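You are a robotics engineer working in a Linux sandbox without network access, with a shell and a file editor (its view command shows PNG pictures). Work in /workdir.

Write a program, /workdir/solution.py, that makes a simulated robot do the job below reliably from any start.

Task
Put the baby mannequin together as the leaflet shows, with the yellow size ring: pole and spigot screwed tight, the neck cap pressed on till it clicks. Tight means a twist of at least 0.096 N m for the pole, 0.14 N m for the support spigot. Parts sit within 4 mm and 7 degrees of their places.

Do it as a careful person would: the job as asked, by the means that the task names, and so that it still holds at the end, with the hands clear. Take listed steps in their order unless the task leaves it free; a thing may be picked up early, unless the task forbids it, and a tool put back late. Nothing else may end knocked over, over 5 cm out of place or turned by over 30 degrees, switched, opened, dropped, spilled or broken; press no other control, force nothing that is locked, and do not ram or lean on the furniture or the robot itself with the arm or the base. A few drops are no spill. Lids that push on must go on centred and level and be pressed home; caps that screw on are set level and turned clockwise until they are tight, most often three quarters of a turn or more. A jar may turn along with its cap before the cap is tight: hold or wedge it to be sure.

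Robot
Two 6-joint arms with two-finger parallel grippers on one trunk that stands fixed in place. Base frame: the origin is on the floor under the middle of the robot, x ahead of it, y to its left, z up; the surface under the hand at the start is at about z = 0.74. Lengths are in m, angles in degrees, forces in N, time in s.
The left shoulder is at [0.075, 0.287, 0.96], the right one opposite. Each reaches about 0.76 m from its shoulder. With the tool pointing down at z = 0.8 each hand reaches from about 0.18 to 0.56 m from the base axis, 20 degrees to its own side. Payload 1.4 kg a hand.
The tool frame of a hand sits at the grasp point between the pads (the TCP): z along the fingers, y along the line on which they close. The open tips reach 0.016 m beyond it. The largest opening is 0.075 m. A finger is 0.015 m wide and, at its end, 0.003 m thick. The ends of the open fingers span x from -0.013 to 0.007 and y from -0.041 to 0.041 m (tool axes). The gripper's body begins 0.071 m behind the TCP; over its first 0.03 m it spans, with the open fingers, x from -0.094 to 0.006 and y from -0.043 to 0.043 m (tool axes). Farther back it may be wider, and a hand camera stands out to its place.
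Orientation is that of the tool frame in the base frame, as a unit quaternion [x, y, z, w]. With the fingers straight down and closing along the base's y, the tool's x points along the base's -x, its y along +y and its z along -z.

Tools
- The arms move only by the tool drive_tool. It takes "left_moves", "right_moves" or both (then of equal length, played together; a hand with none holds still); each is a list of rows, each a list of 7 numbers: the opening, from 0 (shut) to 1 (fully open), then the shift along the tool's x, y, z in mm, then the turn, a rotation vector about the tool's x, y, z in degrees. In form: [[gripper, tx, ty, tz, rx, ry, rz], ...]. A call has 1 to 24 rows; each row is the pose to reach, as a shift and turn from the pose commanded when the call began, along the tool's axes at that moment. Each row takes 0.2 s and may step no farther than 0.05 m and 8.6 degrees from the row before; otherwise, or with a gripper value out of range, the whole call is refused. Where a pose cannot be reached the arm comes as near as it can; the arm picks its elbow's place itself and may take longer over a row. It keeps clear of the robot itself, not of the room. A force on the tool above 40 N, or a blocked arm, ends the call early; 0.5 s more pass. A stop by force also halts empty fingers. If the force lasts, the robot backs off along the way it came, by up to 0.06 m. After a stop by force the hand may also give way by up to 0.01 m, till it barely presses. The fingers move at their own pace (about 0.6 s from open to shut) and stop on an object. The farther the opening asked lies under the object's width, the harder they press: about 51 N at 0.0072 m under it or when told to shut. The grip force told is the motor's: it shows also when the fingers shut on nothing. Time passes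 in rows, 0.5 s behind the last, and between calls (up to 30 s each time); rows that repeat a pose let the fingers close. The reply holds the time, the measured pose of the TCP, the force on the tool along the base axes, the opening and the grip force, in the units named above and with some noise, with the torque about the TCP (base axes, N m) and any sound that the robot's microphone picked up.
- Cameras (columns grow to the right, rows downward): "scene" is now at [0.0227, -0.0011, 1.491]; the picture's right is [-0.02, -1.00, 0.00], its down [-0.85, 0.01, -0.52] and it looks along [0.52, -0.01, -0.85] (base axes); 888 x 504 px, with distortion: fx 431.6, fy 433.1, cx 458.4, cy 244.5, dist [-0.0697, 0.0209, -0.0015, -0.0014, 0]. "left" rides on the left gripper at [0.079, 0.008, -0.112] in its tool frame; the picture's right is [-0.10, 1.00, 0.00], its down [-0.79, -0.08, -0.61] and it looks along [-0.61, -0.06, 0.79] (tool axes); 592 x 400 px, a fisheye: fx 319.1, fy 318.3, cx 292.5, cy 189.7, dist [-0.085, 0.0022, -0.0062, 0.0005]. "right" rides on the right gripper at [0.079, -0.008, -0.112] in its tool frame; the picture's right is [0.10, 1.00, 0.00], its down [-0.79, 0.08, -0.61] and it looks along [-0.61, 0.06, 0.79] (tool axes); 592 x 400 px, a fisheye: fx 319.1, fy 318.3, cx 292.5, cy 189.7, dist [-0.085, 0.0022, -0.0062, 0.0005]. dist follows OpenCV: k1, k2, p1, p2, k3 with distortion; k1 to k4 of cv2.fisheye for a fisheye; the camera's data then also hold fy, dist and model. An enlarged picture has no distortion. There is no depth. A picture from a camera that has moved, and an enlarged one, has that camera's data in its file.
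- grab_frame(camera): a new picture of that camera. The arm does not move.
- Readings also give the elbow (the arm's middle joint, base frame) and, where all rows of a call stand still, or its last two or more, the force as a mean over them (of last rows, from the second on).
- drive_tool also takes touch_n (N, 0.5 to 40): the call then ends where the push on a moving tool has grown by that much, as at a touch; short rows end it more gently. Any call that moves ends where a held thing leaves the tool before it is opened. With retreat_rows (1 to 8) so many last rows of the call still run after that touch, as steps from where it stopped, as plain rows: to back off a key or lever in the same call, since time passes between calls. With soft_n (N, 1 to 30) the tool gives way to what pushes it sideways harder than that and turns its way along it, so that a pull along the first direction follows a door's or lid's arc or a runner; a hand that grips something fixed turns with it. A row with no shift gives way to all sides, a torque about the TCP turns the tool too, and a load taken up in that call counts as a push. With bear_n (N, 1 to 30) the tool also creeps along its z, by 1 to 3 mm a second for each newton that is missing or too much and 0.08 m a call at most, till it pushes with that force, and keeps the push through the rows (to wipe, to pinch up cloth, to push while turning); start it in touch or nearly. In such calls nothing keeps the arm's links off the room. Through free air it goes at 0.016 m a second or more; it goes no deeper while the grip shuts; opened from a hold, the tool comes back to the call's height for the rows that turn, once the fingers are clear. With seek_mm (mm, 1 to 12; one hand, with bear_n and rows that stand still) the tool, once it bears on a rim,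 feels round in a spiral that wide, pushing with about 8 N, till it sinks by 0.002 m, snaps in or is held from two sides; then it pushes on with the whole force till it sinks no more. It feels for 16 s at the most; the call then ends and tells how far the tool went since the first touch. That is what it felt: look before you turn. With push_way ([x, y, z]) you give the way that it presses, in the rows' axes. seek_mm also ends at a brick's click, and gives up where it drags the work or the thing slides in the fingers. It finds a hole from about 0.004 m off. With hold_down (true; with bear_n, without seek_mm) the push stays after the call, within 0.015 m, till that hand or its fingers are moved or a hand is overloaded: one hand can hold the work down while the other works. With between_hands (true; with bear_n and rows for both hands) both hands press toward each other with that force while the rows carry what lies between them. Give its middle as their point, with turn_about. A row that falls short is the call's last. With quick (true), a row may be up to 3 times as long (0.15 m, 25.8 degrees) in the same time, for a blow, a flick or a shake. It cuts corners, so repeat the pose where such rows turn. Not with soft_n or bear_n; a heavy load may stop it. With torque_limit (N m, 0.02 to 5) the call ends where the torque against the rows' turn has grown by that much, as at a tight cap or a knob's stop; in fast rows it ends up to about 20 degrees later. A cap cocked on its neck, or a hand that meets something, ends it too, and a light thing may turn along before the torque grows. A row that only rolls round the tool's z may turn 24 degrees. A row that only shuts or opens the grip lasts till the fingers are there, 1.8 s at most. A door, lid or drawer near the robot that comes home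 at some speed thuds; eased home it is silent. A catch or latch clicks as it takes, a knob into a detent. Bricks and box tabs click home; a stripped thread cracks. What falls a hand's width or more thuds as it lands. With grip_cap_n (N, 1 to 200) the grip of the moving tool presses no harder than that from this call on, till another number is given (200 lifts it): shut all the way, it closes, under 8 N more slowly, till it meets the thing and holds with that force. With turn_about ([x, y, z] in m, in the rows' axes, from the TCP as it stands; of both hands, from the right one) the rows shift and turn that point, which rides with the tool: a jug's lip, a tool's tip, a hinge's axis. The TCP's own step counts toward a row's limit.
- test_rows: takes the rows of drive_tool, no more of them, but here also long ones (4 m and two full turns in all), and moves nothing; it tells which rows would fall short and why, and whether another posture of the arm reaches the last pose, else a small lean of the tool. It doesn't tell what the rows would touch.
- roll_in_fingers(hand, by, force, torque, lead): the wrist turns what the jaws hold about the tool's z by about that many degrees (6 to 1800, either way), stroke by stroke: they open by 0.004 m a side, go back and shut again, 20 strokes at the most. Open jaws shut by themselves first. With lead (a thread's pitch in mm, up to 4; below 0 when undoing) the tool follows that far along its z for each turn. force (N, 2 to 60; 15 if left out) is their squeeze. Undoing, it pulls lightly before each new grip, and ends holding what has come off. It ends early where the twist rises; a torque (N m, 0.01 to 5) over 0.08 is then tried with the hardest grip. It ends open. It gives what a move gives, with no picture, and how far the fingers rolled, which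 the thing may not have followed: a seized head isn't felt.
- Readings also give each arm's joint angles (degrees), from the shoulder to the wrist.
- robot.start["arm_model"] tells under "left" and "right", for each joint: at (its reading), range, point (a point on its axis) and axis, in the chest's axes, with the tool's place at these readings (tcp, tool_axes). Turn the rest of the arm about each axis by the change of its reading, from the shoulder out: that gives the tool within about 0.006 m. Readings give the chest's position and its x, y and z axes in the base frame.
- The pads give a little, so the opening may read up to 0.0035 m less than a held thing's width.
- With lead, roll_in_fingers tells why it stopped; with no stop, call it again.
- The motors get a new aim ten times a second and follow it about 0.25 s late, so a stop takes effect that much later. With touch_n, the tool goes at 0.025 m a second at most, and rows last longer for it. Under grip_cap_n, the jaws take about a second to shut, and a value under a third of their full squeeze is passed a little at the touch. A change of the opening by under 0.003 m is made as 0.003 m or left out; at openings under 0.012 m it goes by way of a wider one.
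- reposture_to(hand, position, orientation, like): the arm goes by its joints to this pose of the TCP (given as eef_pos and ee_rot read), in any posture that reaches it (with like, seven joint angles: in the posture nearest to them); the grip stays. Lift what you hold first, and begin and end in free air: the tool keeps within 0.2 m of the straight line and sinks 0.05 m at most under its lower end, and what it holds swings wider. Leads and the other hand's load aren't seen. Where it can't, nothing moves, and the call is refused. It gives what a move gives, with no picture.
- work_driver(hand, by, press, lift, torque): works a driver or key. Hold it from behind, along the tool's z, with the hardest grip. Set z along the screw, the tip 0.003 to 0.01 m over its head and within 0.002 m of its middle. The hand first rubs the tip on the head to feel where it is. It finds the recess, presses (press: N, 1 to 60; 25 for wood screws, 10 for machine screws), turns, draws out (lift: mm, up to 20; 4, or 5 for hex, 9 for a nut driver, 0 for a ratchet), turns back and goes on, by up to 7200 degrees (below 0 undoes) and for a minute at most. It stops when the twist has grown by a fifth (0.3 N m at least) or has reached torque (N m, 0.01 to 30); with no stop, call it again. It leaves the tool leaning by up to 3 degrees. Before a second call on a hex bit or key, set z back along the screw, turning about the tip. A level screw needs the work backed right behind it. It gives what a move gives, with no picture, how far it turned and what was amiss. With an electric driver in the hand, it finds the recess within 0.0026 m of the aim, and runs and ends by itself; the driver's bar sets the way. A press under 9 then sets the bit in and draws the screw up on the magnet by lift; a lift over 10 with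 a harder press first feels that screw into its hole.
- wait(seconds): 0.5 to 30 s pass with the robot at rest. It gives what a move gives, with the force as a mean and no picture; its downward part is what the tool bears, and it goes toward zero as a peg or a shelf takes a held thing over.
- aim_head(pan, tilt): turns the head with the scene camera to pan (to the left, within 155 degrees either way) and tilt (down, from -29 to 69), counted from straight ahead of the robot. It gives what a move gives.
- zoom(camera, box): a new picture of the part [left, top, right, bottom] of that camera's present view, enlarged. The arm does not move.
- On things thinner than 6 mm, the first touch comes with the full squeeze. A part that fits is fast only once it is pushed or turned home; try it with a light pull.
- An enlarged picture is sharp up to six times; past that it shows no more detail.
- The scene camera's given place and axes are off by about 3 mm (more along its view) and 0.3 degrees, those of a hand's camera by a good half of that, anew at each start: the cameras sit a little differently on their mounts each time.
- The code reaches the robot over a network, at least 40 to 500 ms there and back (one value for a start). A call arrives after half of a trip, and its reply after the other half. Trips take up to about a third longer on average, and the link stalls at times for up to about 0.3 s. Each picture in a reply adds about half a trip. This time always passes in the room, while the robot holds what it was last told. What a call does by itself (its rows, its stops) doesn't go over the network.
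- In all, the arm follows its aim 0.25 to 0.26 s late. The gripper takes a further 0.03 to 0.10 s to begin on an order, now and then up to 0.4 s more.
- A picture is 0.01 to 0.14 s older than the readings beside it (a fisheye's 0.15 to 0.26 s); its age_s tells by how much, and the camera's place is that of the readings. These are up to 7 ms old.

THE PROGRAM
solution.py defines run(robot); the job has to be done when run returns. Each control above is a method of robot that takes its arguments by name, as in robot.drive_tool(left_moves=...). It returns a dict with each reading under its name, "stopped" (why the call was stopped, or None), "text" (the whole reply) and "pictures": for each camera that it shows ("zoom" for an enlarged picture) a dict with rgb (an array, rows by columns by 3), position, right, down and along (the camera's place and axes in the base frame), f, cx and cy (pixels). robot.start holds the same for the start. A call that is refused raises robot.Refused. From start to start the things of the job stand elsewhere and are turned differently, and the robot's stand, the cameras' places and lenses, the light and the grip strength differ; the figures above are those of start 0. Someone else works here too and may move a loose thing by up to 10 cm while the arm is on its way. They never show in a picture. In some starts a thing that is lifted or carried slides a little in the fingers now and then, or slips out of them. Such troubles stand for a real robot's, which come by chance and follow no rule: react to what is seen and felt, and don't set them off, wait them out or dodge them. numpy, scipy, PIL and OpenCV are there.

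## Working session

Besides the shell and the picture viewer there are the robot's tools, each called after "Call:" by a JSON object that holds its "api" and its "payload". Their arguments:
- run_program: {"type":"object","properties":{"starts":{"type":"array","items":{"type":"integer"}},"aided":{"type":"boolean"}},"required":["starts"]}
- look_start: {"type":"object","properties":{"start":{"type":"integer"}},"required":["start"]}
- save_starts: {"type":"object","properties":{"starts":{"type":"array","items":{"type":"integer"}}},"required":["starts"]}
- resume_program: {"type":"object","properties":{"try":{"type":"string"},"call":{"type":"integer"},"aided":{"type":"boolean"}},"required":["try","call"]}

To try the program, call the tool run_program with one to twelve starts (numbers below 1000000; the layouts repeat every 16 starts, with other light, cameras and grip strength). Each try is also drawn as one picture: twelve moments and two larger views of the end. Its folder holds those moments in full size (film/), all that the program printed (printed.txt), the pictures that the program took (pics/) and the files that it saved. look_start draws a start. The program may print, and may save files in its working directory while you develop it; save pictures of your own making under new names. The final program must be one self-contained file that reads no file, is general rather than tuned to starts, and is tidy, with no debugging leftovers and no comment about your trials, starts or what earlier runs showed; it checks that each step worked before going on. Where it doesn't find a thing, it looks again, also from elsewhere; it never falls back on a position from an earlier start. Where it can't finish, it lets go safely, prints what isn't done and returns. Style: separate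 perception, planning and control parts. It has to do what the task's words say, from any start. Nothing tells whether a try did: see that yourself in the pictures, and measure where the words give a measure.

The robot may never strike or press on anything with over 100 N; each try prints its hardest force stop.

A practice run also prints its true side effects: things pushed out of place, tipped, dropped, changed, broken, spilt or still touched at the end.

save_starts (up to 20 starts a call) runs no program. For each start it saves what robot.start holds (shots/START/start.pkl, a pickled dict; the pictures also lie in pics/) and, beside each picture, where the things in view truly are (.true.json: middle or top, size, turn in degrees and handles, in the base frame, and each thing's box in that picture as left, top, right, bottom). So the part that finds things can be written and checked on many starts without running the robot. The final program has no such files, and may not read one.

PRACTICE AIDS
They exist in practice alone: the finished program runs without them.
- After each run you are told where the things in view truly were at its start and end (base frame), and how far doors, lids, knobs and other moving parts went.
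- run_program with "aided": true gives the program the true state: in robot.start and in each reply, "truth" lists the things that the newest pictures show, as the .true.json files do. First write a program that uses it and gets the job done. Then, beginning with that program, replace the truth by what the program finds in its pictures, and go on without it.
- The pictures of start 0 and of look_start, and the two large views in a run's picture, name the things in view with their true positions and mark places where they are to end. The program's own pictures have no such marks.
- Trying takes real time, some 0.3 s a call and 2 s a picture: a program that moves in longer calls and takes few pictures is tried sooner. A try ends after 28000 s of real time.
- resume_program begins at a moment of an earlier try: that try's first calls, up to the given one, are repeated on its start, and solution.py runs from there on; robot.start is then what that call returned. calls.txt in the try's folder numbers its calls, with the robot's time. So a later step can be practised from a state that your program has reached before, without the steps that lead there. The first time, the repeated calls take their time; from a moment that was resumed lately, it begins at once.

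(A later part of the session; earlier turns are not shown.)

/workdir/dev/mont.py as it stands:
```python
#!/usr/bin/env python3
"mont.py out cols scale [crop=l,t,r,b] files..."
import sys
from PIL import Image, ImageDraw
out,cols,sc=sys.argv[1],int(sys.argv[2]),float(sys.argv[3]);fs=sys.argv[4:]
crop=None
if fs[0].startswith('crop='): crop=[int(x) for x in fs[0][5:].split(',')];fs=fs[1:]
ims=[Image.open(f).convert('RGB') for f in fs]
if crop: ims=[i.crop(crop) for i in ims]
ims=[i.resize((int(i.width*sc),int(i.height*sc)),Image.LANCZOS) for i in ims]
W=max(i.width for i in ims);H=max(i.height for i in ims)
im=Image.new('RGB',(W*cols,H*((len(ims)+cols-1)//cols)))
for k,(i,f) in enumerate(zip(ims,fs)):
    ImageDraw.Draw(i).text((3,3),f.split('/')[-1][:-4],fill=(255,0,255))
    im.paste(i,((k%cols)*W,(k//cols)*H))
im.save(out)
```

View /workdir/runs/040_start122/film.png

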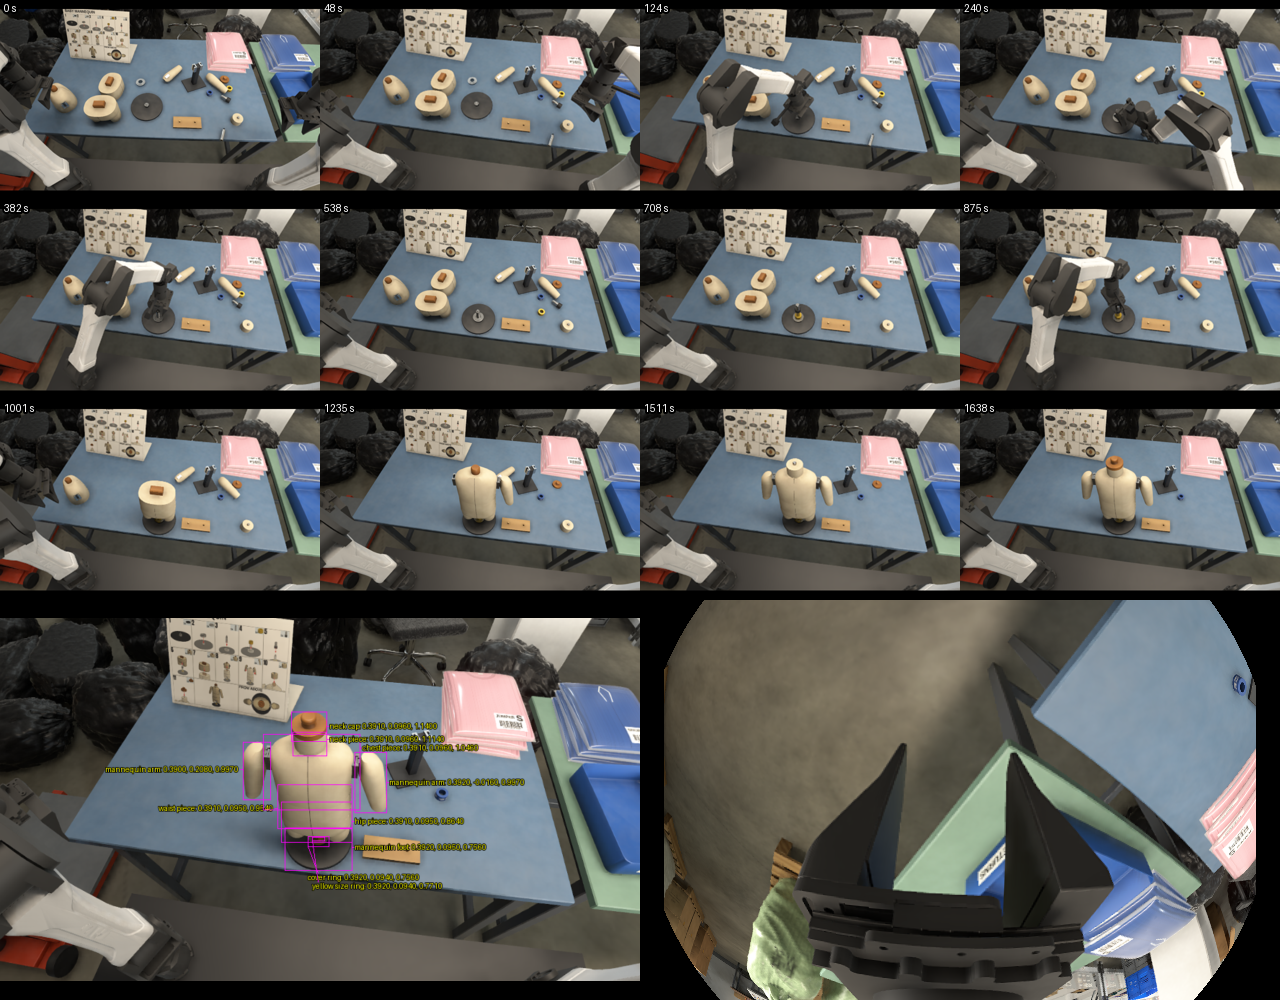

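View /workdir/runs/040_start123/film.png

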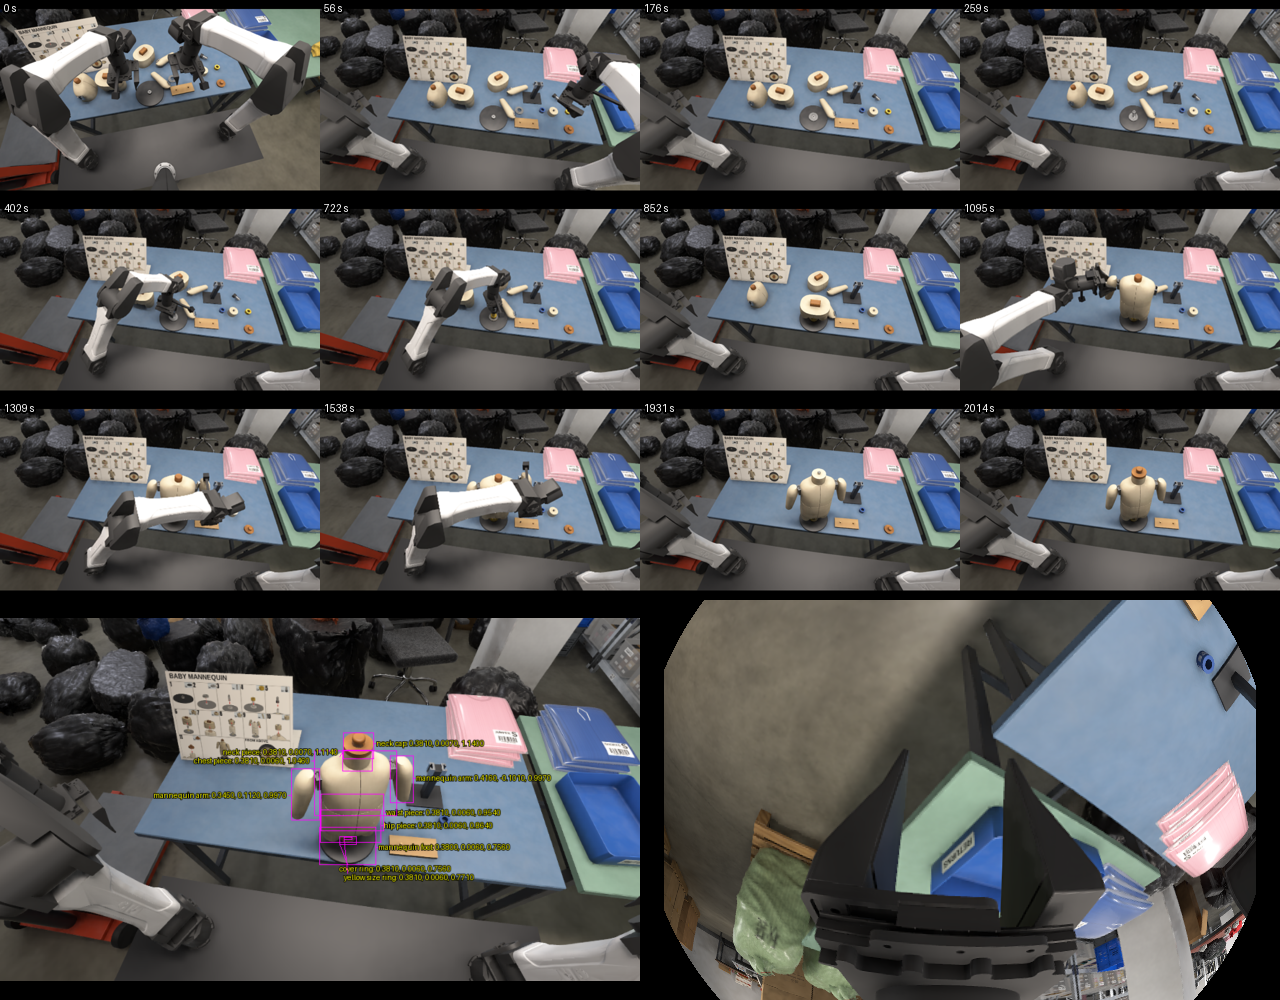

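```bash
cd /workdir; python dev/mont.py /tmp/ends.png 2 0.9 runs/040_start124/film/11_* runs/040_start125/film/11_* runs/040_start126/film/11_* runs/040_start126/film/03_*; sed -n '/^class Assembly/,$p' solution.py
```

```text
class Assembly:
    STEPS = (("cover", 1), ("pole", 1), ("yellow", 1), ("spigot", 1), ("hip", 1), ("waist", 1), ("chest", 1),
             ("arm", 1), ("arm", 2), ("neck", 1), ("cap", 1))
    LOOKOUTS = np.array([(10, 9, 91, 80, 94, -65), (26, 12, 82, 62, 76, -31), (17, 10, 89, 79, 90, 2),
                         (15, 23, 67, 80, 95, 34)]) * DEG
    TRIES = 10

    def __init__(self, robot):
        self.cell = Cell(robot)
        self.planner = Planner(self.cell)
        self.handling = Handling(self.cell, self.planner)
        self.tight, self.spare_place = [], None

    def survey(self):
        """Finds the things from the head, then from both hands, which also shows how the arms truly stand."""
        cell, handling = self.cell, self.handling
        for drive in handling.drives.values():
            drive.follow([handling.PARKED])
        cell.call("aim_head", pan=8, tilt=56)
        views = [cell.survey()]
        for hand in cell.hands:
            mounted = False
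            for q in self.LOOKOUTS:
                handling.travel_to(hand, q + hand.bias(q))
                mounted = mounted or cell.find_mount(hand)
                views.append(cell.locate(hand))
            handling.park(hand)
        cell.things = [body for body in cell.things if body.name not in LYING]
        self.explore(views, ORDER + ("foot",))
        self.spare_place = next((ring.world() for ring in cell.named("blue")), None)

    def explore(self, views, names):
        """Looks for what is missing, from more and more sides, till all things of these names are found."""
        cell, handling = self.cell, self.handling
        for look in range(8):
            targets = cell.seek(views)
            if not targets or not set(names) & set(cell.missing()) or look == 7:
                break
            hand, posture = self.planner.vantage(targets[look % len(targets)], views)
            handling.park(cell.other(hand))
            handling.travel_to(hand, posture)
            views.append(cell.locate(hand))
        handling.park(*cell.hands)

    def review(self, name, closely=False):
        """Makes sure where the things are, and above all those of this name."""
        cell = self.cell
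        self.handling.park(*cell.hands)
        if closely or cell.strays(cell.overview(800.0)) or set(ORDER) & set(cell.missing()):
            view = cell.overview().freeze()
            for body in cell.strays(view):
                if len(cell.family(body)) > 1:
                    cell.trace(body, [view])
                else:
                    cell.forget(body)
            cell.fallen(view)
            self.explore([view], (name, "foot"))
        if not cell.named("foot"):
            raise Trouble("the foot is not to be seen")

    def place_foot(self):
        foot = self.cell.named("foot")[0]
        place, in_the_way = self.planner.foot_place(foot)
        for body in in_the_way:
            self.handling.set_aside(body, place[:3, 3])
        if place is not None:
            self.handling.put_down(*self.handling.fetch(foot, [place], exact=False))

    def clear_the_way(self):
        """Moves the parts that would be hard to take once the mannequin has grown."""
        planner = self.planner
        for body in [b for b in self.cell.things if b.name in ORDER[ORDER.index("hip") + 1:]]:
            now, later = (planner.effort(body, rooms) for rooms in (planner.rooms([body]), planner.later_rooms(body)))
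            if later > max(planner.HARD, now + 2) or np.isinf(later) and planner.makeshift(body):
                self.handling.set_aside(body)

    def mount(self, name):
        cell, handling, joint = self.cell, self.handling, JOINTS[name]
        host = cell.mounted(joint.host)[0]
        body, goals = self.planner.next_part(name)
        before = host.world()
        hand, goal = handling.fetch(body, goals, joint.rise)
        self.planner.tried.append((hand, goal @ inv(body.T)))
        handling.travel(hand, shift(UP * joint.rise) @ goal @ inv(body.T))
        insertion = Insertion(handling.drives[hand], self.planner.room(hand), host, inv(before) @ goal)
        insertion.run()
        handling.release(hand, host)
        self.check_seat(body, insertion.seat, hand)

    def check_seat(self, body, seat, hand):
        """Takes a part for loose again if it is seen not to be home."""
        cell, host, height = self.cell, body.parent, body.T[2, 3] - seat[2, 3]
        body.T = seat.copy()
        for member in cell.family(body):
            member.unsettle()
        body.loosen(2, 2.5)
        places = [seat] + [shift(UP * height) @ seat] * bool(height > 4 * MM)
        in_line = cell.align(cell.views_of(body, hand), body, host, places, hand)
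        off, askew = norm(apply(body.T - seat, body.shape.centre)), angle(body.T[:3, 2], UP)
        proud = body.T[2, 3] - seat[2, 3] > 3.5 * MM if in_line else off > 5 * MM or askew > 7 * DEG
        if proud and body.name != "cap":
            body.join(None)
            raise Trouble(f"the {body.name} is not home")
        body.T, body.spread = seat, body.slack()

    def screw(self, body):
        cell, handling = self.cell, self.handling
        hand, first, last = self.planner.strokes(body, apply(body.world(), UP * (THREADS[body.name][1] - 2 * MM)))
        screwing = Screwing(handling.drives[hand], body, first, last)
        handling.park(cell.other(hand))
        handling.drives[hand].grip = screwing.OPENING / OPEN
        handling.travel(hand, screwing.tool(first, 0.05))
        cell.confirm([cell.view(hand), cell.view(hand, body.middle(), 0.1)], [body], [hand], 4 * MM)
        if not screwing.run():
            raise Trouble(f"the {body.name} does not get tight")
        body.T = pose(rot(UP * yaw_of(body.T)), JOINTS[body.name].seat[:3, 3] - UP * TURNS * PITCH)
        self.tight.append(body)

    def undone(self):
        """The steps that are left; the last is to put the spare ring back, if it has been pushed away."""
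        steps = [(name, count) for name, count in self.STEPS if len(self.cell.mounted(name)) < count
                 or name in THREADS and self.cell.mounted(name)[0] not in self.tight]
        return steps + [("blue", 1) for ring in self.cell.named("blue") if self.spare_place is not None
                        and norm(apply(ring.world() - self.spare_place, ring.shape.centre)) > 0.04]

    def do(self, name, count, attempt):
        self.review(name)
        if name == "blue":
            for ring in self.cell.named(name):
                self.handling.put_down(*self.handling.fetch(ring, [self.spare_place], exact=False))
        elif len(self.cell.mounted(name)) < count:
            if name == "cover" and attempt < self.TRIES / 2:
                self.place_foot()
            if name == "hip":
                self.clear_the_way()
            self.mount(name)
        if name in THREADS:
            self.screw(self.cell.mounted(name)[0])
        self.planner.tried.clear()

    def run(self):
        self.survey()
        tries = Counter()
        while self.undone() and tries[self.undone()[0]] < self.TRIES:
            step = self.undone()[0]
            tries[step] += 1
            try:
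                self.do(*step, tries[step])
                if not self.undone():
                    self.review("blue", closely=True)
            except MISHAPS as trouble:
                print(f"The {step[0]}: {trouble}.")
                self.recover()

    def recover(self):
        """Leaves both hands empty and parked, the empty ones first."""
        for hand in sorted(self.cell.hands, key=lambda hand: hand.load is not None) * 3:
            try:
                if hand.load or not self.handling.parked(hand):
                    self.handling.recover(hand)
            except MISHAPS as trouble:
                print(f"While letting go: {trouble}.")


def run(robot):
    assembly = Assembly(robot)
    try:
        assembly.run()
    except MISHAPS as trouble:
        print(f"Cannot go on: {trouble}.")
    left = [name for name, _ in assembly.undone()]
    print("Not done: " + ", ".join(left) + "." if left else "The mannequin is put together.")
```

View /tmp/ends.png

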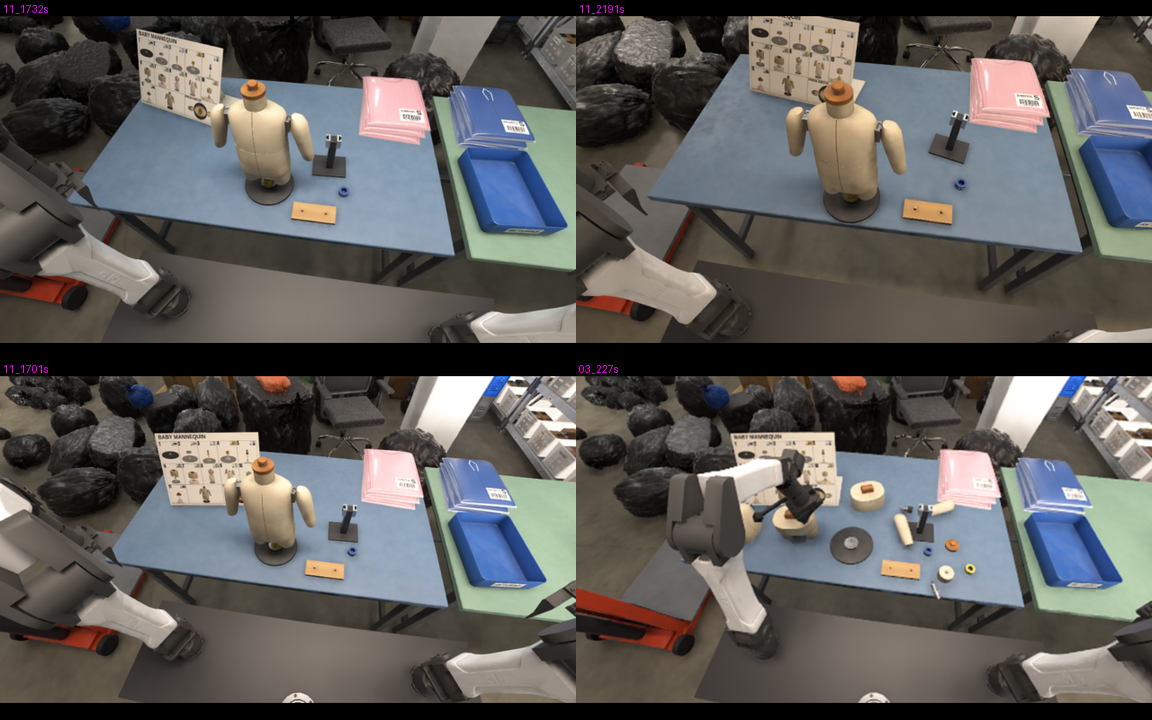

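Call:
{"api": "run_program", "payload": {"starts": [127,128,129,130,131], "aided": false}}

```text
start 127: the program ran to its end; ended at 2005 s after 993 calls; force stops 0; side effects: none; picture: runs/041_start127/film.png
truly, at the start (base frame, m): mannequin foot middle [0.454, 0.017, 0.756], turned -178.0 degrees; cover ring middle [0.697, -0.17, 0.746], turned 123.0 degrees; yellow size ring middle [0.385, -0.383, 0.749], turned 176.0 degrees; hip piece middle [0.469, 0.278, 0.807], turned 87.0 degrees; waist piece middle [0.646, 0.153, 0.787], turned 93.0 degrees; chest piece middle [0.496, 0.458, 0.809], turned -165.0 degrees; neck piece middle [0.451, -0.426, 0.761], turned 173.0 degrees; mannequin arm middle [0.565, -0.031, 0.762], turned 30.0 degrees; mannequin arm middle [0.475, -0.285, 0.761], turned -101.0 degrees; pole middle [0.528, -0.393, 0.749], turned 116.0 degrees; support spigot middle [0.317, -0.217, 0.752], turned 167.0 degrees; neck cap middle [0.552, -0.486, 0.753], turned 167.0 degrees; peg board middle [0.381, -0.24, 0.752], turned -90.0 degrees; arm holder middle [0.514, -0.199, 0.817], turned -123.0 degrees; blue size ring middle [0.472, -0.34, 0.749], turned -90.0 degrees
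truly, at the end (base frame, m): mannequin foot middle [0.385, 0.049, 0.756], turned 66.0 degrees; cover ring middle [0.386, 0.048, 0.756], turned -4.0 degrees; yellow size ring middle [0.385, 0.049, 0.771], turned 143.0 degrees; hip piece middle [0.385, 0.049, 0.864], turned 91.0 degrees; waist piece middle [0.385, 0.05, 0.954], turned 91.0 degrees; chest piece middle [0.384, 0.05, 1.046], turned 91.0 degrees; neck piece middle [0.384, 0.051, 1.114], turned -144.0 degrees; mannequin arm middle [0.386, -0.062, 0.997], turned -89.0 degrees; mannequin arm middle [0.382, 0.162, 0.997], turned 91.0 degrees; neck cap middle [0.384, 0.051, 1.14], turned -132.0 degrees; blue size ring middle [0.472, -0.34, 0.749], turned -90.0 degrees; peg board middle [0.379, -0.241, 0.752], turned -91.0 degrees
The mannequin is put together.

start 128: the program ran to its end; ended at 1638 s after 1052 calls; force stops 0; side effects: none; picture: runs/041_start128/film.png
truly, at the start (base frame, m): mannequin foot middle [0.409, 0.007, 0.756], turned 81.0 degrees; cover ring middle [0.497, -0.16, 0.746], turned -68.0 degrees; yellow size ring middle [0.408, -0.484, 0.749], turned 152.0 degrees; hip piece middle [0.462, 0.229, 0.807], turned -91.0 degrees; waist piece middle [0.61, 0.21, 0.787], turned 86.0 degrees; chest piece middle [0.45, 0.413, 0.809], turned 167.0 degrees; neck piece middle [0.362, -0.368, 0.761], turned 148.0 degrees; mannequin arm middle [0.601, -0.433, 0.763], turned 52.0 degrees; mannequin arm middle [0.546, 0.045, 0.762], turned -38.0 degrees; pole middle [0.419, -0.164, 0.749], turned -9.0 degrees; support spigot middle [0.61, -0.113, 0.752], turned 59.0 degrees; neck cap middle [0.511, -0.36, 0.753], turned -85.0 degrees; peg board middle [0.36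, -0.222, 0.752], turned -83.0 degrees; blue size ring middle [0.472, -0.29, 0.749], turned -90.0 degrees; arm holder middle [0.63, -0.234, 0.817], turned -88.0 degrees
truly, at the end (base frame, m): mannequin foot middle [0.395, -0.01, 0.756], turned -25.0 degrees; cover ring middle [0.394, -0.01, 0.756], turned -168.0 degrees; yellow size ring middle [0.394, -0.009, 0.771], turned 170.0 degrees; hip piece middle [0.395, -0.01, 0.864], turned -89.0 degrees; waist piece middle [0.395, -0.01, 0.954], turned 91.0 degrees; chest piece middle [0.394, -0.01, 1.046], turned 91.0 degrees; neck piece middle [0.395, -0.01, 1.114], turned -103.0 degrees; mannequin arm middle [0.394, 0.102, 0.997], turned 91.0 degrees; mannequin arm middle [0.396, -0.123, 0.997], turned -89.0 degrees; neck cap middle [0.395, -0.01, 1.14], turned -38.0 degrees; peg board middle [0.36, -0.222, 0.752], turned -83.0 degrees; blue size ring middle [0.472, -0.29, 0.749], turned -90.0 degrees
The pole: the pole is not held upright.
The mannequin is put together.

start 129: the program ran to its end; ended at 1642 s after 1035 calls; force stops 0; side effects: none; picture: runs/041_start129/film.png
truly, at the start (base frame, m): mannequin foot middle [0.426, 0.123, 0.756], turned 6.0 degrees; cover ring middle [0.286, 0.18, 0.746], turned 14.0 degrees; yellow size ring middle [0.697, -0.1, 0.749], turned 88.0 degrees; hip piece middle [0.441, 0.307, 0.807], turned 168.0 degrees; waist piece middle [0.616, 0.194, 0.787], turned 89.0 degrees; chest piece middle [0.516, 0.529, 0.809], turned -53.0 degrees; neck piece middle [0.332, -0.286, 0.761], turned -158.0 degrees; mannequin arm middle [0.617, -0.104, 0.772], turned 0.0 degrees; mannequin arm middle [0.467, -0.027, 0.761], turned -62.0 degrees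; pole middle [0.407, 0.026, 0.749], turned -80.0 degrees; support spigot middle [0.451, -0.26, 0.752], turned -93.0 degrees; neck cap middle [0.556, -0.229, 0.753], turned 14.0 degrees; blue size ring middle [0.422, -0.19, 0.749], turned -90.0 degrees; peg board middle [0.332, -0.09, 0.752], turned -90.0 degrees; arm holder middle [0.517, -0.106, 0.817], turned -90.0 degrees; returns tray middle [0.49, -0.73, 0.775], turned -86.0 degrees
truly, at the end (base frame, m): mannequin foot middle [0.421, 0.116, 0.756], turned -105.0 degrees; cover ring middle [0.422, 0.116, 0.756], turned -46.0 degrees; yellow size ring middle [0.421, 0.115, 0.771], turned 24.0 degrees; hip piece middle [0.422, 0.116, 0.864], turned 89.0 degrees; waist piece middle [0.421, 0.117, 0.954], turned 89.0 degrees; chest piece middle [0.422, 0.117, 1.046], turned -91.0 degrees; neck piece middle [0.422, 0.116, 1.114], turned -114.0 degrees; mannequin arm middle [0.423, 0.229, 0.997], turned 89.0 degrees; mannequin arm middle [0.42, 0.004, 0.997], turned -91.0 degrees; neck cap middle [0.422, 0.116, 1.14], turned 46.0 degrees; returns tray middle [0.49, -0.73, 0.775], turned -86.0 degrees
The mannequin is put together.

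start 130: the program ran to its end; ended at 148 s after 104 calls; force stops 0; side effects: none; picture: runs/041_start130/film.png
truly, at the start (base frame, m): mannequin foot middle [0.522, 0.111, 0.756], turned -93.0 degrees; cover ring middle [0.351, 0.062, 0.746], turned -22.0 degrees; yellow size ring middle [0.506, -0.018, 0.749], turned 169.0 degrees; hip piece middle [0.392, 0.361, 0.807], turned -144.0 degrees; waist piece middle [0.615, 0.43, 0.787], turned 91.0 degrees; chest piece middle [0.439, 0.579, 0.809], turned 60.0 degrees; neck piece middle [0.476, -0.35, 0.761], turned 138.0 degrees; mannequin arm middle [0.611, -0.177, 0.767], turned 21.0 degrees; mannequin arm middle [0.503, -0.134, 0.763], turned 20.0 degrees; pole middle [0.346, 0.173, 0.749], turned -50.0 degrees; support spigot middle [0.337, -0.303, 0.752], turned 119.0 degrees; neck cap middle [0.665, -0.296, 0.753], turned -106.0 degrees; blue size ring middle [0.471, -0.188, 0.749], turned -89.0 degrees; peg board middle [0.382, -0.09, 0.752], turned -90.0 degrees; arm holder middle [0.569, -0.137, 0.817], turned -89.0 degrees; returns tray middle [0.54, -0.73, 0.775], turned -86.0 degrees
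truly, at the end (base frame, m): mannequin foot middle [0.526, 0.109, 0.756], turned -93.0 degrees; cover ring middle [0.351, 0.062, 0.746], turned -22.0 degrees; yellow size ring middle [0.506, -0.018, 0.749], turned 169.0 degrees; hip piece middle [0.392, 0.361, 0.807], turned -144.0 degrees; waist piece middle [0.615, 0.43, 0.787], turned 91.0 degrees; chest piece middle [0.439, 0.579, 0.809], turned 60.0 degrees; neck piece middle [0.476, -0.35, 0.761], turned 138.0 degrees; mannequin arm middle [0.611, -0.177, 0.767], turned 21.0 degrees; mannequin arm middle [0.503, -0.134, 0.763], turned 20.0 degrees; pole middle [0.346, 0.173, 0.749], turned -50.0 degrees; support spigot middle [0.337, -0.303, 0.752], turned 119.0 degrees; neck cap middle [0.665, -0.296, 0.753], turned -106.0 degrees
The cover: the foot has slipped out of the fingers.
The cover: the foot is not to be seen.
The cover: the foot is not to be seen.
The cover: the foot is not to be seen.
The cover: the foot is not to be seen.
The cover: the foot is not to be seen.
The cover: the foot is not to be seen.
The cover: the foot is not to be seen.
The cover: the foot is not to be seen.
The cover: the foot is not to be seen.
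Not done: cover, pole, yellow, spigot, hip, waist, chest, arm, arm, neck, cap.

start 131: the program ran to its end; ended at 1541 s after 976 calls; force stops 0; side effects: none; picture: runs/041_start131/film.png
truly, at the start (base frame, m): mannequin foot middle [0.482, 0.179, 0.756], turned 89.0 degrees; cover ring middle [0.342, 0.165, 0.746], turned 66.0 degrees; yellow size ring middle [0.368, -0.184, 0.749], turned 93.0 degrees; hip piece middle [0.358, 0.404, 0.807], turned -85.0 degrees; waist piece middle [0.54, 0.391, 0.787], turned -78.0 degrees; chest piece middle [0.543, 0.596, 0.809], turned -82.0 degrees; neck piece middle [0.682, -0.01, 0.761], turned 69.0 degrees; mannequin arm middle [0.488, -0.01, 0.763], turned 142.0 degrees; mannequin arm middle [0.567, -0.153, 0.809], turned -43.0 degrees; pole middle [0.521, -0.243, 0.749], turned 100.0 degrees; support spigot middle [0.428, 0.054, 0.752], turned 133.0 degrees; neck cap middle [0.321, -0.263, 0.753], turned -54.0 degrees; peg board middle [0.332, -0.04, 0.752], turned -90.0 degrees; blue size ring middle [0.422, -0.14, 0.749], turned -90.0 degrees; returns tray middle [0.49, -0.68, 0.775], turned -86.0 degrees; arm holder middle [0.52, -0.09, 0.817], turned -90.0 degrees
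truly, at the end (base frame, m): mannequin foot middle [0.479, 0.182, 0.756], turned 18.0 degrees; cover ring middle [0.478, 0.181, 0.756], turned 11.0 degrees; yellow size ring middle [0.479, 0.181, 0.771], turned 67.0 degrees; hip piece middle [0.479, 0.182, 0.864], turned -93.0 degrees; waist piece middle [0.478, 0.182, 0.954], turned -93.0 degrees; chest piece middle [0.478, 0.182, 1.046], turned -93.0 degrees; neck piece middle [0.479, 0.182, 1.114], turned 48.0 degrees; mannequin arm middle [0.484, 0.294, 0.997], turned 87.0 degrees; mannequin arm middle [0.472, 0.07, 0.997], turned -93.0 degrees; neck cap middle [0.479, 0.182, 1.14], turned -2.0 degrees; returns tray middle [0.49, -0.68, 0.775], turned -86.0 degrees
The mannequin is put together.
```

```bash
cd /workdir; cat runs/041_start130/calls.txt | tr '\n' ';' | cut -c1-3000; ls runs/041_start130/pics | grep png | tr '\n' ' '
```

```text
1 4.0 s drive_tool;2 7.2 s drive_tool;3 8.6 s aim_head;4 8.9 s grab_frame;5 9.3 s grab_frame;6 9.8 s grab_frame;7 10.3 s zoom;8 10.7 s zoom;9 11.2 s zoom;10 11.6 s zoom;11 12.1 s zoom;12 12.5 s zoom;13 13.0 s zoom;14 13.4 s zoom;15 13.8 s zoom;16 14.2 s zoom;17 14.7 s zoom;18 15.1 s zoom;19 33.5 s drive_tool;20 35.8 s drive_tool;21 36.0 s grab_frame;22 36.5 s grab_frame;23 39.8 s drive_tool;24 40.1 s grab_frame;25 43.6 s drive_tool;26 43.9 s grab_frame;27 46.8 s drive_tool;28 47.1 s grab_frame;29 52.1 s drive_tool;30 57.8 s drive_tool;31 60.0 s drive_tool;32 60.3 s grab_frame;33 60.8 s grab_frame;34 64.1 s drive_tool;35 64.4 s grab_frame;36 64.9 s grab_frame;37 68.4 s drive_tool;38 68.7 s grab_frame;39 71.7 s drive_tool;40 72.0 s grab_frame;41 77.0 s drive_tool;42 98.4 s grab_frame;43 98.9 s zoom;44 99.3 s zoom;45 99.8 s zoom;46 100.3 s zoom;47 106.7 s drive_tool;48 107.8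 s drive_tool;49 108.1 s grab_frame;50 108.5 s zoom;51 110.9 s drive_tool;52 111.3 s grab_frame;53 111.7 s zoom;54 114.0 s drive_tool;55 115.2 s drive_tool;56 118.8 s drive_tool;57 120.0 s drive_tool;58 125.8 s drive_tool;59 127.4 s drive_tool;60 127.7 s grab_frame;61 128.1 s zoom;62 128.5 s zoom;63 128.9 s zoom;64 129.3 s zoom;65 129.9 s grab_frame;66 130.3 s zoom;67 130.8 s zoom;68 131.2 s zoom;69 131.7 s zoom;70 132.3 s grab_frame;71 132.7 s zoom;72 133.1 s zoom;73 133.5 s zoom;74 133.9 s zoom;75 134.5 s grab_frame;76 135.0 s zoom;77 135.4 s zoom;78 135.8 s zoom;79 136.4 s zoom;80 137.0 s grab_frame;81 137.4 s zoom;82 137.8 s zoom;83 138.2 s zoom;84 138.8 s zoom;85 139.3 s grab_frame;86 139.8 s zoom;87 140.2 s zoom;88 140.6 s zoom;89 141.0 s zoom;90 141.6 s grab_frame;91 142.0 s zoom;92 142.5 s zoom;93 142.9 s zoom;94 143.3 s zoom;95 143.9 s grab_frame;96 144.4 s zoom;97 144.8 s zoom;98 145.2 s zoom;99 145.7 s zoom;100 146.3 s grab_frame;101 146.8 s zoom;102 147.2 s zoom;103 147.7 s zoom;104 148.1 s zoom;
000_left.png 000_right.png 000_scene.png 005_scene.png 006_scene.png 007_scene.png 008_zoom.png 009_zoom.png 010_zoom.png 011_zoom.png 012_zoom.png 013_zoom.png 014_zoom.png 015_zoom.png 016_zoom.png 017_zoom.png 018_zoom.png 019_zoom.png 024_left.png 025_left.png 028_left.png 030_left.png 033_left.png 039_right.png 040_right.png 043_right.png 044_right.png 046_right.png 049_right.png 052_scene.png 053_zoom.png 054_zoom.png 055_zoom.png 056_zoom.png 060_left.png 061_zoom.png 063_left.png 064_zoom.png 073_scene.png 074_zoom.png 075_zoom.png 076_zoom.png 077_zoom.png 078_scene.png 079_zoom.png 080_zoom.png 081_zoom.png 082_zoom.png 083_scene.png 084_zoom.png 085_zoom.png 086_zoom.png 087_zoom.png 088_scene.png 089_zoom.png 090_zoom.png 091_zoom.png 092_zoom.png 093_scene.png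 094_zoom.png 095_zoom.png 096_zoom.png 097_zoom.png 098_scene.png 099_zoom.png 100_zoom.png 101_zoom.png 102_zoom.png 103_scene.png 104_zoom.png 105_zoom.png 106_zoom.png 107_zoom.png 108_scene.png 109_zoom.png 110_zoom.png 111_zoom.png 112_zoom.png 113_scene.png 114_zoom.png 115_zoom.png 116_zoom.png 117_zoom.png 
```

View /workdir/runs/041_start130/film.png

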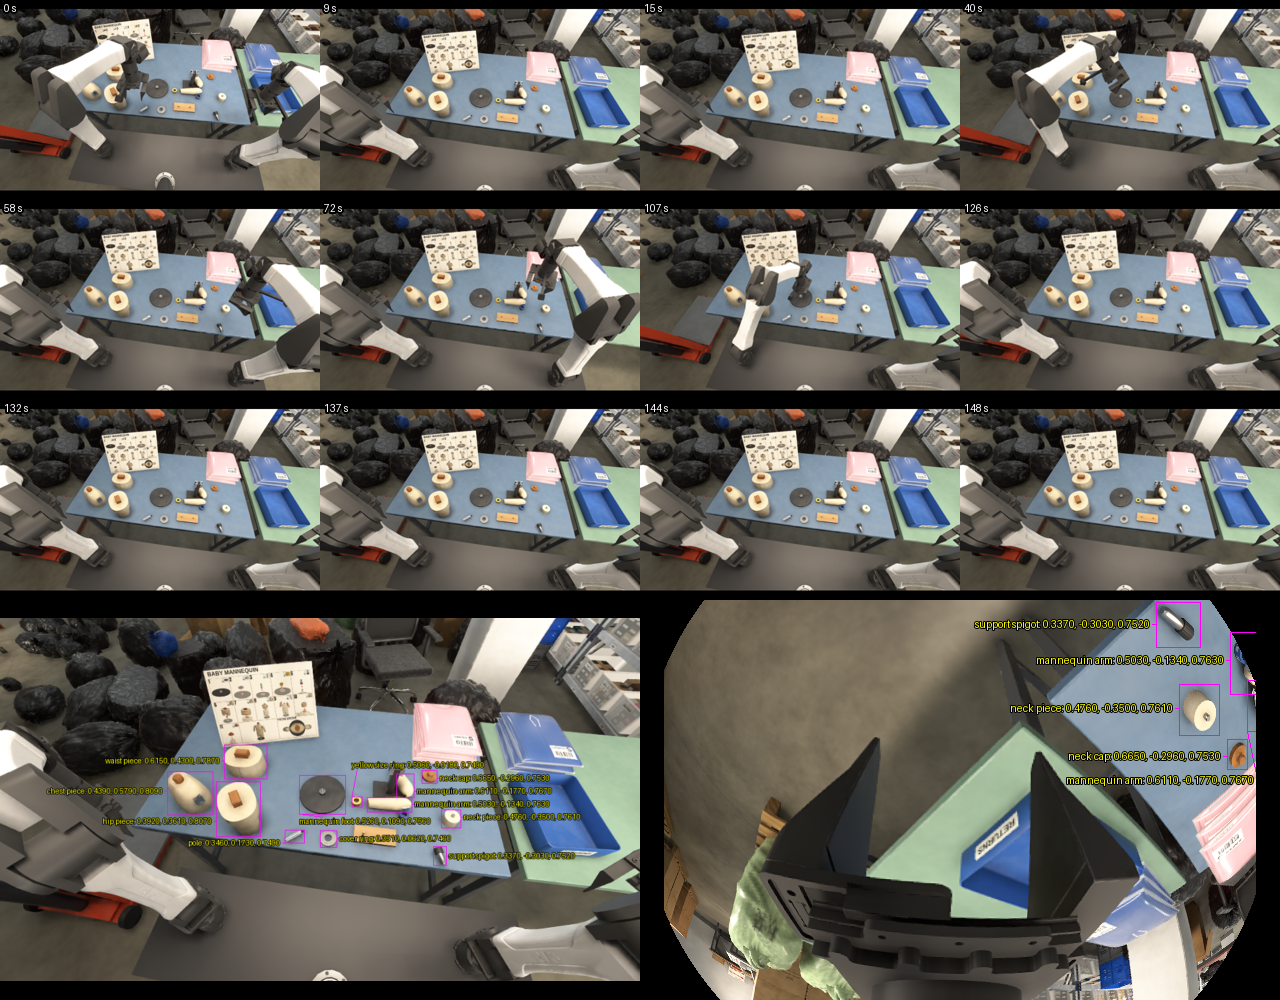

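```bash
cd /workdir; cat src/47_cell.py
```

```text
# ======================================================================================
# Perception: keeping track of the hands and the things
# ======================================================================================

class Sighting:
    """A fit of some things, what is joined to them, and hands to some views. Only adopting it changes them."""

    def __init__(self, cell, views, sought, hands, reach, doubt=0, in_hand=1.5 * MM):
        self.hands, self.loose = hands, [b for b in cell.things if any(b in cell.family(body) for body in sought)]
        marks = [b for b in cell.marks() if hands and b not in self.loose]
        self.priors = [hand.prior() for hand in hands]
        self.priors += [Prior(body, body.spread + doubt ** 2 * body.slack()) for body in self.loose]
        self.fit = Fit(views, self.loose + marks, self.priors, cell.things, reach, in_hand=in_hand)
        self.credits = {body: self.fit.credit(body) for body in [*sought, *[None] * bool(hands)]}
        self.denied = any(credit < (0.32 if body and cell.holder_of(body) else 0.4)
                          for body, credit in self.credits.items())
        report(cell, views, sought, hands, self, doubt)
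        self.poses = {prior.frame: prior.frame.T for prior in self.priors}
        for prior in self.priors:
            prior.frame.T = prior.T

    def versus(self, other, lead=0.05):
        """This sighting, unless the other is clearly better."""
        return other if sum(other.credits.values()) > sum(self.credits.values()) + lead else self

    def adopt(self, anyhow=False):
        """Moves the things to where the fit has them, unless the views deny that they are there."""
        if self.denied and not anyhow:
            return False
        for frame, T in self.poses.items():
            frame.T = T
        for hand, prior in zip(self.hands, self.priors):
            hand.learn(prior, self.fit.spread_of(hand.tool))
        for body in self.loose:
            body.surface()
            body.spread = self.fit.spread_of(body) + body.slack() / 36
        return True


class Cell:
    """The robot, its cameras, and what is known about the things before it."""

    WORKPLACE = np.array(list(itertools.product((0.24, 0.85), (-0.58, 0.7), (TABLE_Z, 0.88))))
    LARGE = ("hip", "waist", "chest", "foot", "holder", "board")
    SMALL = ("arm", "arm", "neck", "cap", "yellow", "blue", "cover", "spigot", "pole")

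    def __init__(self, robot):
        self.robot = robot
        self.hands = [Hand(name, robot.start) for name in HANDS]
        self.things, self.doubted = [], set()
        self.head = self.table = None
        self.clicks = 0
        self.lenses = {name: View(picture) for name, picture in robot.start["pictures"].items()}

    def call(self, control, **arguments):
        try:
            reply = getattr(self.robot, control)(**arguments)
        except self.robot.Refused as refusal:
            raise Trouble(f"{control} was refused: {refusal}") from refusal
        for hand in self.hands:
            hand.read(reply)
        self.clicks += "click" in reply["text"] or "snap" in reply["text"]
        return reply

    def named(self, name):
        return [body for body in self.things if body.name == name]

    def mounted(self, name):
        return [body for body in self.named(name) if body.chain()[-1] in self.named("foot")]

    def family(self, body):
        return [b for b in self.things if b.chain()[-1] is body.chain()[-1]]

    def missing(self):
        return list((Counter(self.LARGE + self.SMALL) - Counter(b.name for b in self.things)).elements())

    def forget(self, body):
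        self.things = [b for b in self.things if b is not body]
        for hand in self.hands:
            hand.load = None if hand.load is body else hand.load

    def other(self, hand):
        return self.hands[1 - self.hands.index(hand)]

    def holder_of(self, body):
        return next((hand for hand in self.hands if hand.tool in body.chain()), None)

    def marks(self):
        """The things that stand firm at well-known places."""
        return [b for b in self.things if b.name not in LYING + ("leaflet",) and not self.holder_of(b)]

    def view(self, hand=None, point=None, span=None):
        """A picture by a hand's camera or the head's; enlarged if a point and its span are given."""
        camera = hand.name if hand else "scene"
        lens = self.lenses[camera]
        lens.T, lens.parent = (hand.mount, hand.tool) if hand else (np.eye(4), self.head)
        if point is None:
            picture = self.robot.grab_frame(camera=camera)["pictures"][camera]
        else:
            half = np.clip(span / 2 * lens.f[0] / norm(point - lens.eye()), 42, 150)
            half = half * (np.ones(2) if hand else lens.size / lens.size[1])
            middle = np.clip(lens.project(point), half, lens.size - half)
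            frame = np.r_[middle - half, middle + half].astype(int).tolist()
            picture = self.robot.zoom(camera=camera, box=frame)["pictures"]["zoom"]
        view = View(picture, lens.T, lens.parent)
        view.screens = [body for h in self.hands for body in h.bodies()
                        if not (h is hand and (body is h.camera or body.name == "link"))]
        return view

    def views_of(self, body, hand):
        views = [self.view(hand), self.view(None, body.middle(), 2.5 * body.shape.radius + 0.05)]
        if hand.load is body and body.shape.radius < 0.05:
            views.append(self.view(hand, body.middle(), 0.08))
        return views

    def overview(self, f=1400.0):
        """A sharp view of the whole workplace by the head's camera."""
        view = self.view()
        pixels = view.project(self.WORKPLACE)
        size = (0.93 * view.size * view.f[0] / f).astype(int)
        low, high = np.maximum(pixels.min(0), 0), np.minimum(pixels.max(0), view.size) - size
        corners = [np.linspace(a, b, int((b - a) / (0.85 * n)) + 2).astype(int) for a, b, n in zip(low, high, size)]
        boxes = [np.r_[corner, corner + size].tolist() for corner in itertools.product(*corners)]
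        view.sharpen(self.WORKPLACE, [self.robot.zoom(camera="scene", box=b)["pictures"]["zoom"] for b in boxes], f)
        return view

    def survey(self):
        """Maps the table, finds the things on it, and from their sizes how the head's camera sits."""
        self.head = Frame(View.told(self.robot.grab_frame(camera="scene")["pictures"]["scene"]))
        plain, view = self.view(), self.overview()
        self.table = Table(plain)
        search = Search([plain], self.table, [])
        search.gather(["leaflet"], 0.3)
        search = Search([view], self.table, search.known)
        search.gather(self.LARGE, 0.35)
        self.things = search.known
        marks = self.marks()
        for body in marks:
            body.loosen((10, 10, 0.05), (0.02, 0.02, 3))
        priors = [Prior(self.head, np.r_[4 * MM, 4 * MM, 8 * MM, np.full(3, 0.35 * DEG)])]
        Fit([view], marks, priors + [Prior(b, b.spread) for b in marks], self.things, 4 * MM)
        for body in marks:
            body.spread = body.slack() / 16
        self.table.mark_clutter(Evidence(view, self.table, self.things))
        self.seek([view])
        return view.freeze()

    def seek(self, views):
        """Finds the missing things that the views show; gives the spots where the rest may show, or may be hidden."""
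        search = Search(views, self.table, self.things)
        search.gather(self.missing())
        note("  seek", len(views), [truth(self, b) for b in search.known[len(self.things):]])
        self.things = search.known
        return [spots for spots in (search.suspects(), self.table.hideouts(search)) if len(spots)]

    def sight(self, views, sought, hands, reach):
        """Fits the things near their places, and where that is not convincing, farther off too."""
        best, far = Sighting(self, views, sought, hands, reach), reach + 9 * MM
        for body in [hand.load for hand in self.hands if hand.load in sought]:
            if best.credits[body] < 0.7:
                best = best.versus(Sighting(self, views, sought, hands, reach, 1, in_hand=reach))
            if best.credits[body] < 0.6:
                best = best.versus(self.slid(views, body, sought, hands, reach))
            if best.credits[body] < 0.45:
                best = best.versus(Sighting(self, views, sought, hands, far, 3, in_hand=far))
            if best.credits[body] < 0.75 and body.name == "pole":
                with body.supposed(body.parent, best.poses[body] @ END_FOR_END):
                    best = best.versus(Sighting(self, views, sought, hands, reach, 1, in_hand=reach), 0.1)
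        if min(best.credits.values()) < 0.45:
            best = best.versus(Sighting(self, views, sought, hands, far, 3))
        return best

    def slid(self, views, body, sought, hands, reach):
        """The sighting of a part that has slid down in the fingers or swung in them."""
        offers, tool = [], body.parent
        down, own = unit(-tool.T[2, :3] * (1, 0, 1)), [view for view in views if view.parent is tool]
        for length, swung in itertools.product(np.arange(0, 21, 4) * MM, np.array([0, -11, 11]) * DEG):
            with body.supposed(tool, shift(down * length) @ turn(EY * swung) @ body.T):
                share, amount = Fit(own, [body], [Prior(body, body.leeway(2, 4))], self.things, 3 * MM, 90).support()
                offers.append((share * min(amount / 20, 1) - length, body.T))
        with body.supposed(tool, max(offers, key=lambda offer: offer[0])[1]):
            return Sighting(self, views, sought, hands, reach, 1)

    def clings(self, body, hand, places, view):
        """Tells whether a part that was let go has come along with the hand, at one of these poses in its frame."""
        needed = max(Sighting(self, [view], [body], (), 5 * MM).credits[body] + 0.2, 0.6)
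        for T in places if needed < 0.8 else ():
            with body.supposed(hand.tool, T):
                if Sighting(self, [view], [body], (), 4 * MM, 1, in_hand=4 * MM).credits[body] > needed:
                    return True
        return False

    def observe(self, views, sought, hands=(), reach=5 * MM):
        """Takes in what the views show of some things and hands; changes nothing if the things are not there."""
        return self.sight(views, sought, hands, reach).adopt()

    def confirm(self, views, sought, hands=(), reach=5 * MM):
        if not self.observe(views, sought, hands, reach):
            self.doubted.update(body for body in sought if body.parent is None and body.name in JOINTS)
            raise Trouble(f"the {' or the '.join(body.name for body in sought)} is not where it was")

    def align(self, views, body, host, places, hand):
        """Tells whether the views show a part in one of these poses on a host, or just above or below it."""
        root, before = host.chain()[-1], (body.parent, body.T, body.spread)
        free, bound = self.sight(views, [body, root], [hand], 5 * MM), []
        for T in places:
            body.parent, body.T = host, T
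            body.spread = 2 * body.slack() + body.leeway((0, 0, 3), (0, 0, 1))
            bound.append(Sighting(self, views, [body, root], [hand], 4 * MM))
        best = max(bound, key=lambda sighting: sighting.fit.credit(body))
        note("  align", free.fit.credit(body), [sighting.fit.credit(body) for sighting in bound])
        if best.fit.credit(body) > max(0.8 * free.fit.credit(body), 0.27):
            return best.adopt(True)
        body.parent, body.T, body.spread = before
        free.adopt()
        return False

    def strays(self, view):
        """The things on the table that a view does not show at their places."""
        return [body for body in self.things if body.parent is None and body.name != "leaflet"
                and (body in self.doubted or not self.observe([view], [body], reach=4 * MM))]

    def fallen(self, view):
        """Takes off the mannequin each part that a view shows on the table instead of on it."""
        for body in [b for b in self.things if isinstance(b.parent, Body)]:
            if body in self.things and Sighting(self, [view], [body], (), 4 * MM).denied:
                others = [b for b in self.things if body not in b.chain()]
                if not Search([view], self.table, self.things).gather([body.name], 0.6):
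                    self.things = others

    def trace(self, root, views):
        """Follows a thing that carries others to where it has been shoved."""
        family, before = self.family(root), root.T
        search = Search(views, self.table, [b for b in self.things if b not in family])
        moves = poses(np.eye(3), np.mgrid[-0.14:0.14:0.007, -0.14:0.14:0.007, 0:1].reshape(3, -1).T)
        worth = sum(search.weigh(b.shape, moves @ b.world())[0] * b.shape.areas.sum() for b in family)
        root.T = moves[worth.argmax()] @ before
        root.unsettle(3)
        if not self.observe(views, [root], reach=10 * MM):
            root.T = before

    def reconsider(self, body, views):
        """Searches anew for a thing whose outline misleads; tells whether it lies much otherwise than thought."""
        search, T = Search(views, self.table, [b for b in self.things if b is not body]), body.world()
        guesses = [T, T @ turn(EX * np.pi, body.shape.centre)] + search.guesses(body.name, True)
        offers = [search.judge(body.name, guess, True) for guess in guesses]
        best = max(offers, key=lambda offer: offer.worth)
        axes = (0, 2) if body.name in SYMMETRY else (2,)
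        same = [offer.worth for offer in offers if norm(offer.body.middle() - body.middle()) < 4 * MM
                and all(angle(offer.body.T[:3, k], T[:3, k]) < 12 * DEG for k in axes)]
        note("  reconsider", [round(o[0], 2) for o in offers], best.support, same, truth(self, body), truth(self, best.body))
        if best.support > 0.5 and best.worth > 1.12 * max(same + [0]):
            body.T, body.spread = best.body.T, best.body.spread
            return True
        return False

    def locate(self, hand):
        """Finds where a hand truly is from its camera's view of the things, and gives that view."""
        view, marks, prior = self.view(hand), self.marks(), hand.prior()
        Fit([view], marks, [prior], self.things, float(np.clip(2.5 * hand.doubt(), 4 * MM, 40 * MM)), 60)
        fit = Fit([view], marks, [prior], self.things, 3 * MM, 100)
        share, amount = fit.support()
        note("  locate", hand.name, share, amount, prior.miss() * 1e3)
        if share < 0.55 or amount < 60:
            hand.tool.T = prior.T
        else:
            hand.learn(prior, fit.spread_of(hand.tool))
        return view.freeze()

    def find_mount(self, hand):
        """Finds how the camera sits on the hand from its view of the fingers."""
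        view = self.view(hand)
        view.screens = [hand.palm]
        fit = Fit([view], hand.fingers, [Prior(view, np.repeat([1.7 * MM, 0.17 * DEG], 3))], (), 6 * MM, 200)
        if fit.support()[0] > 0.55:
            hand.mount = view.T
        return fit.support()[0] > 0.55
```

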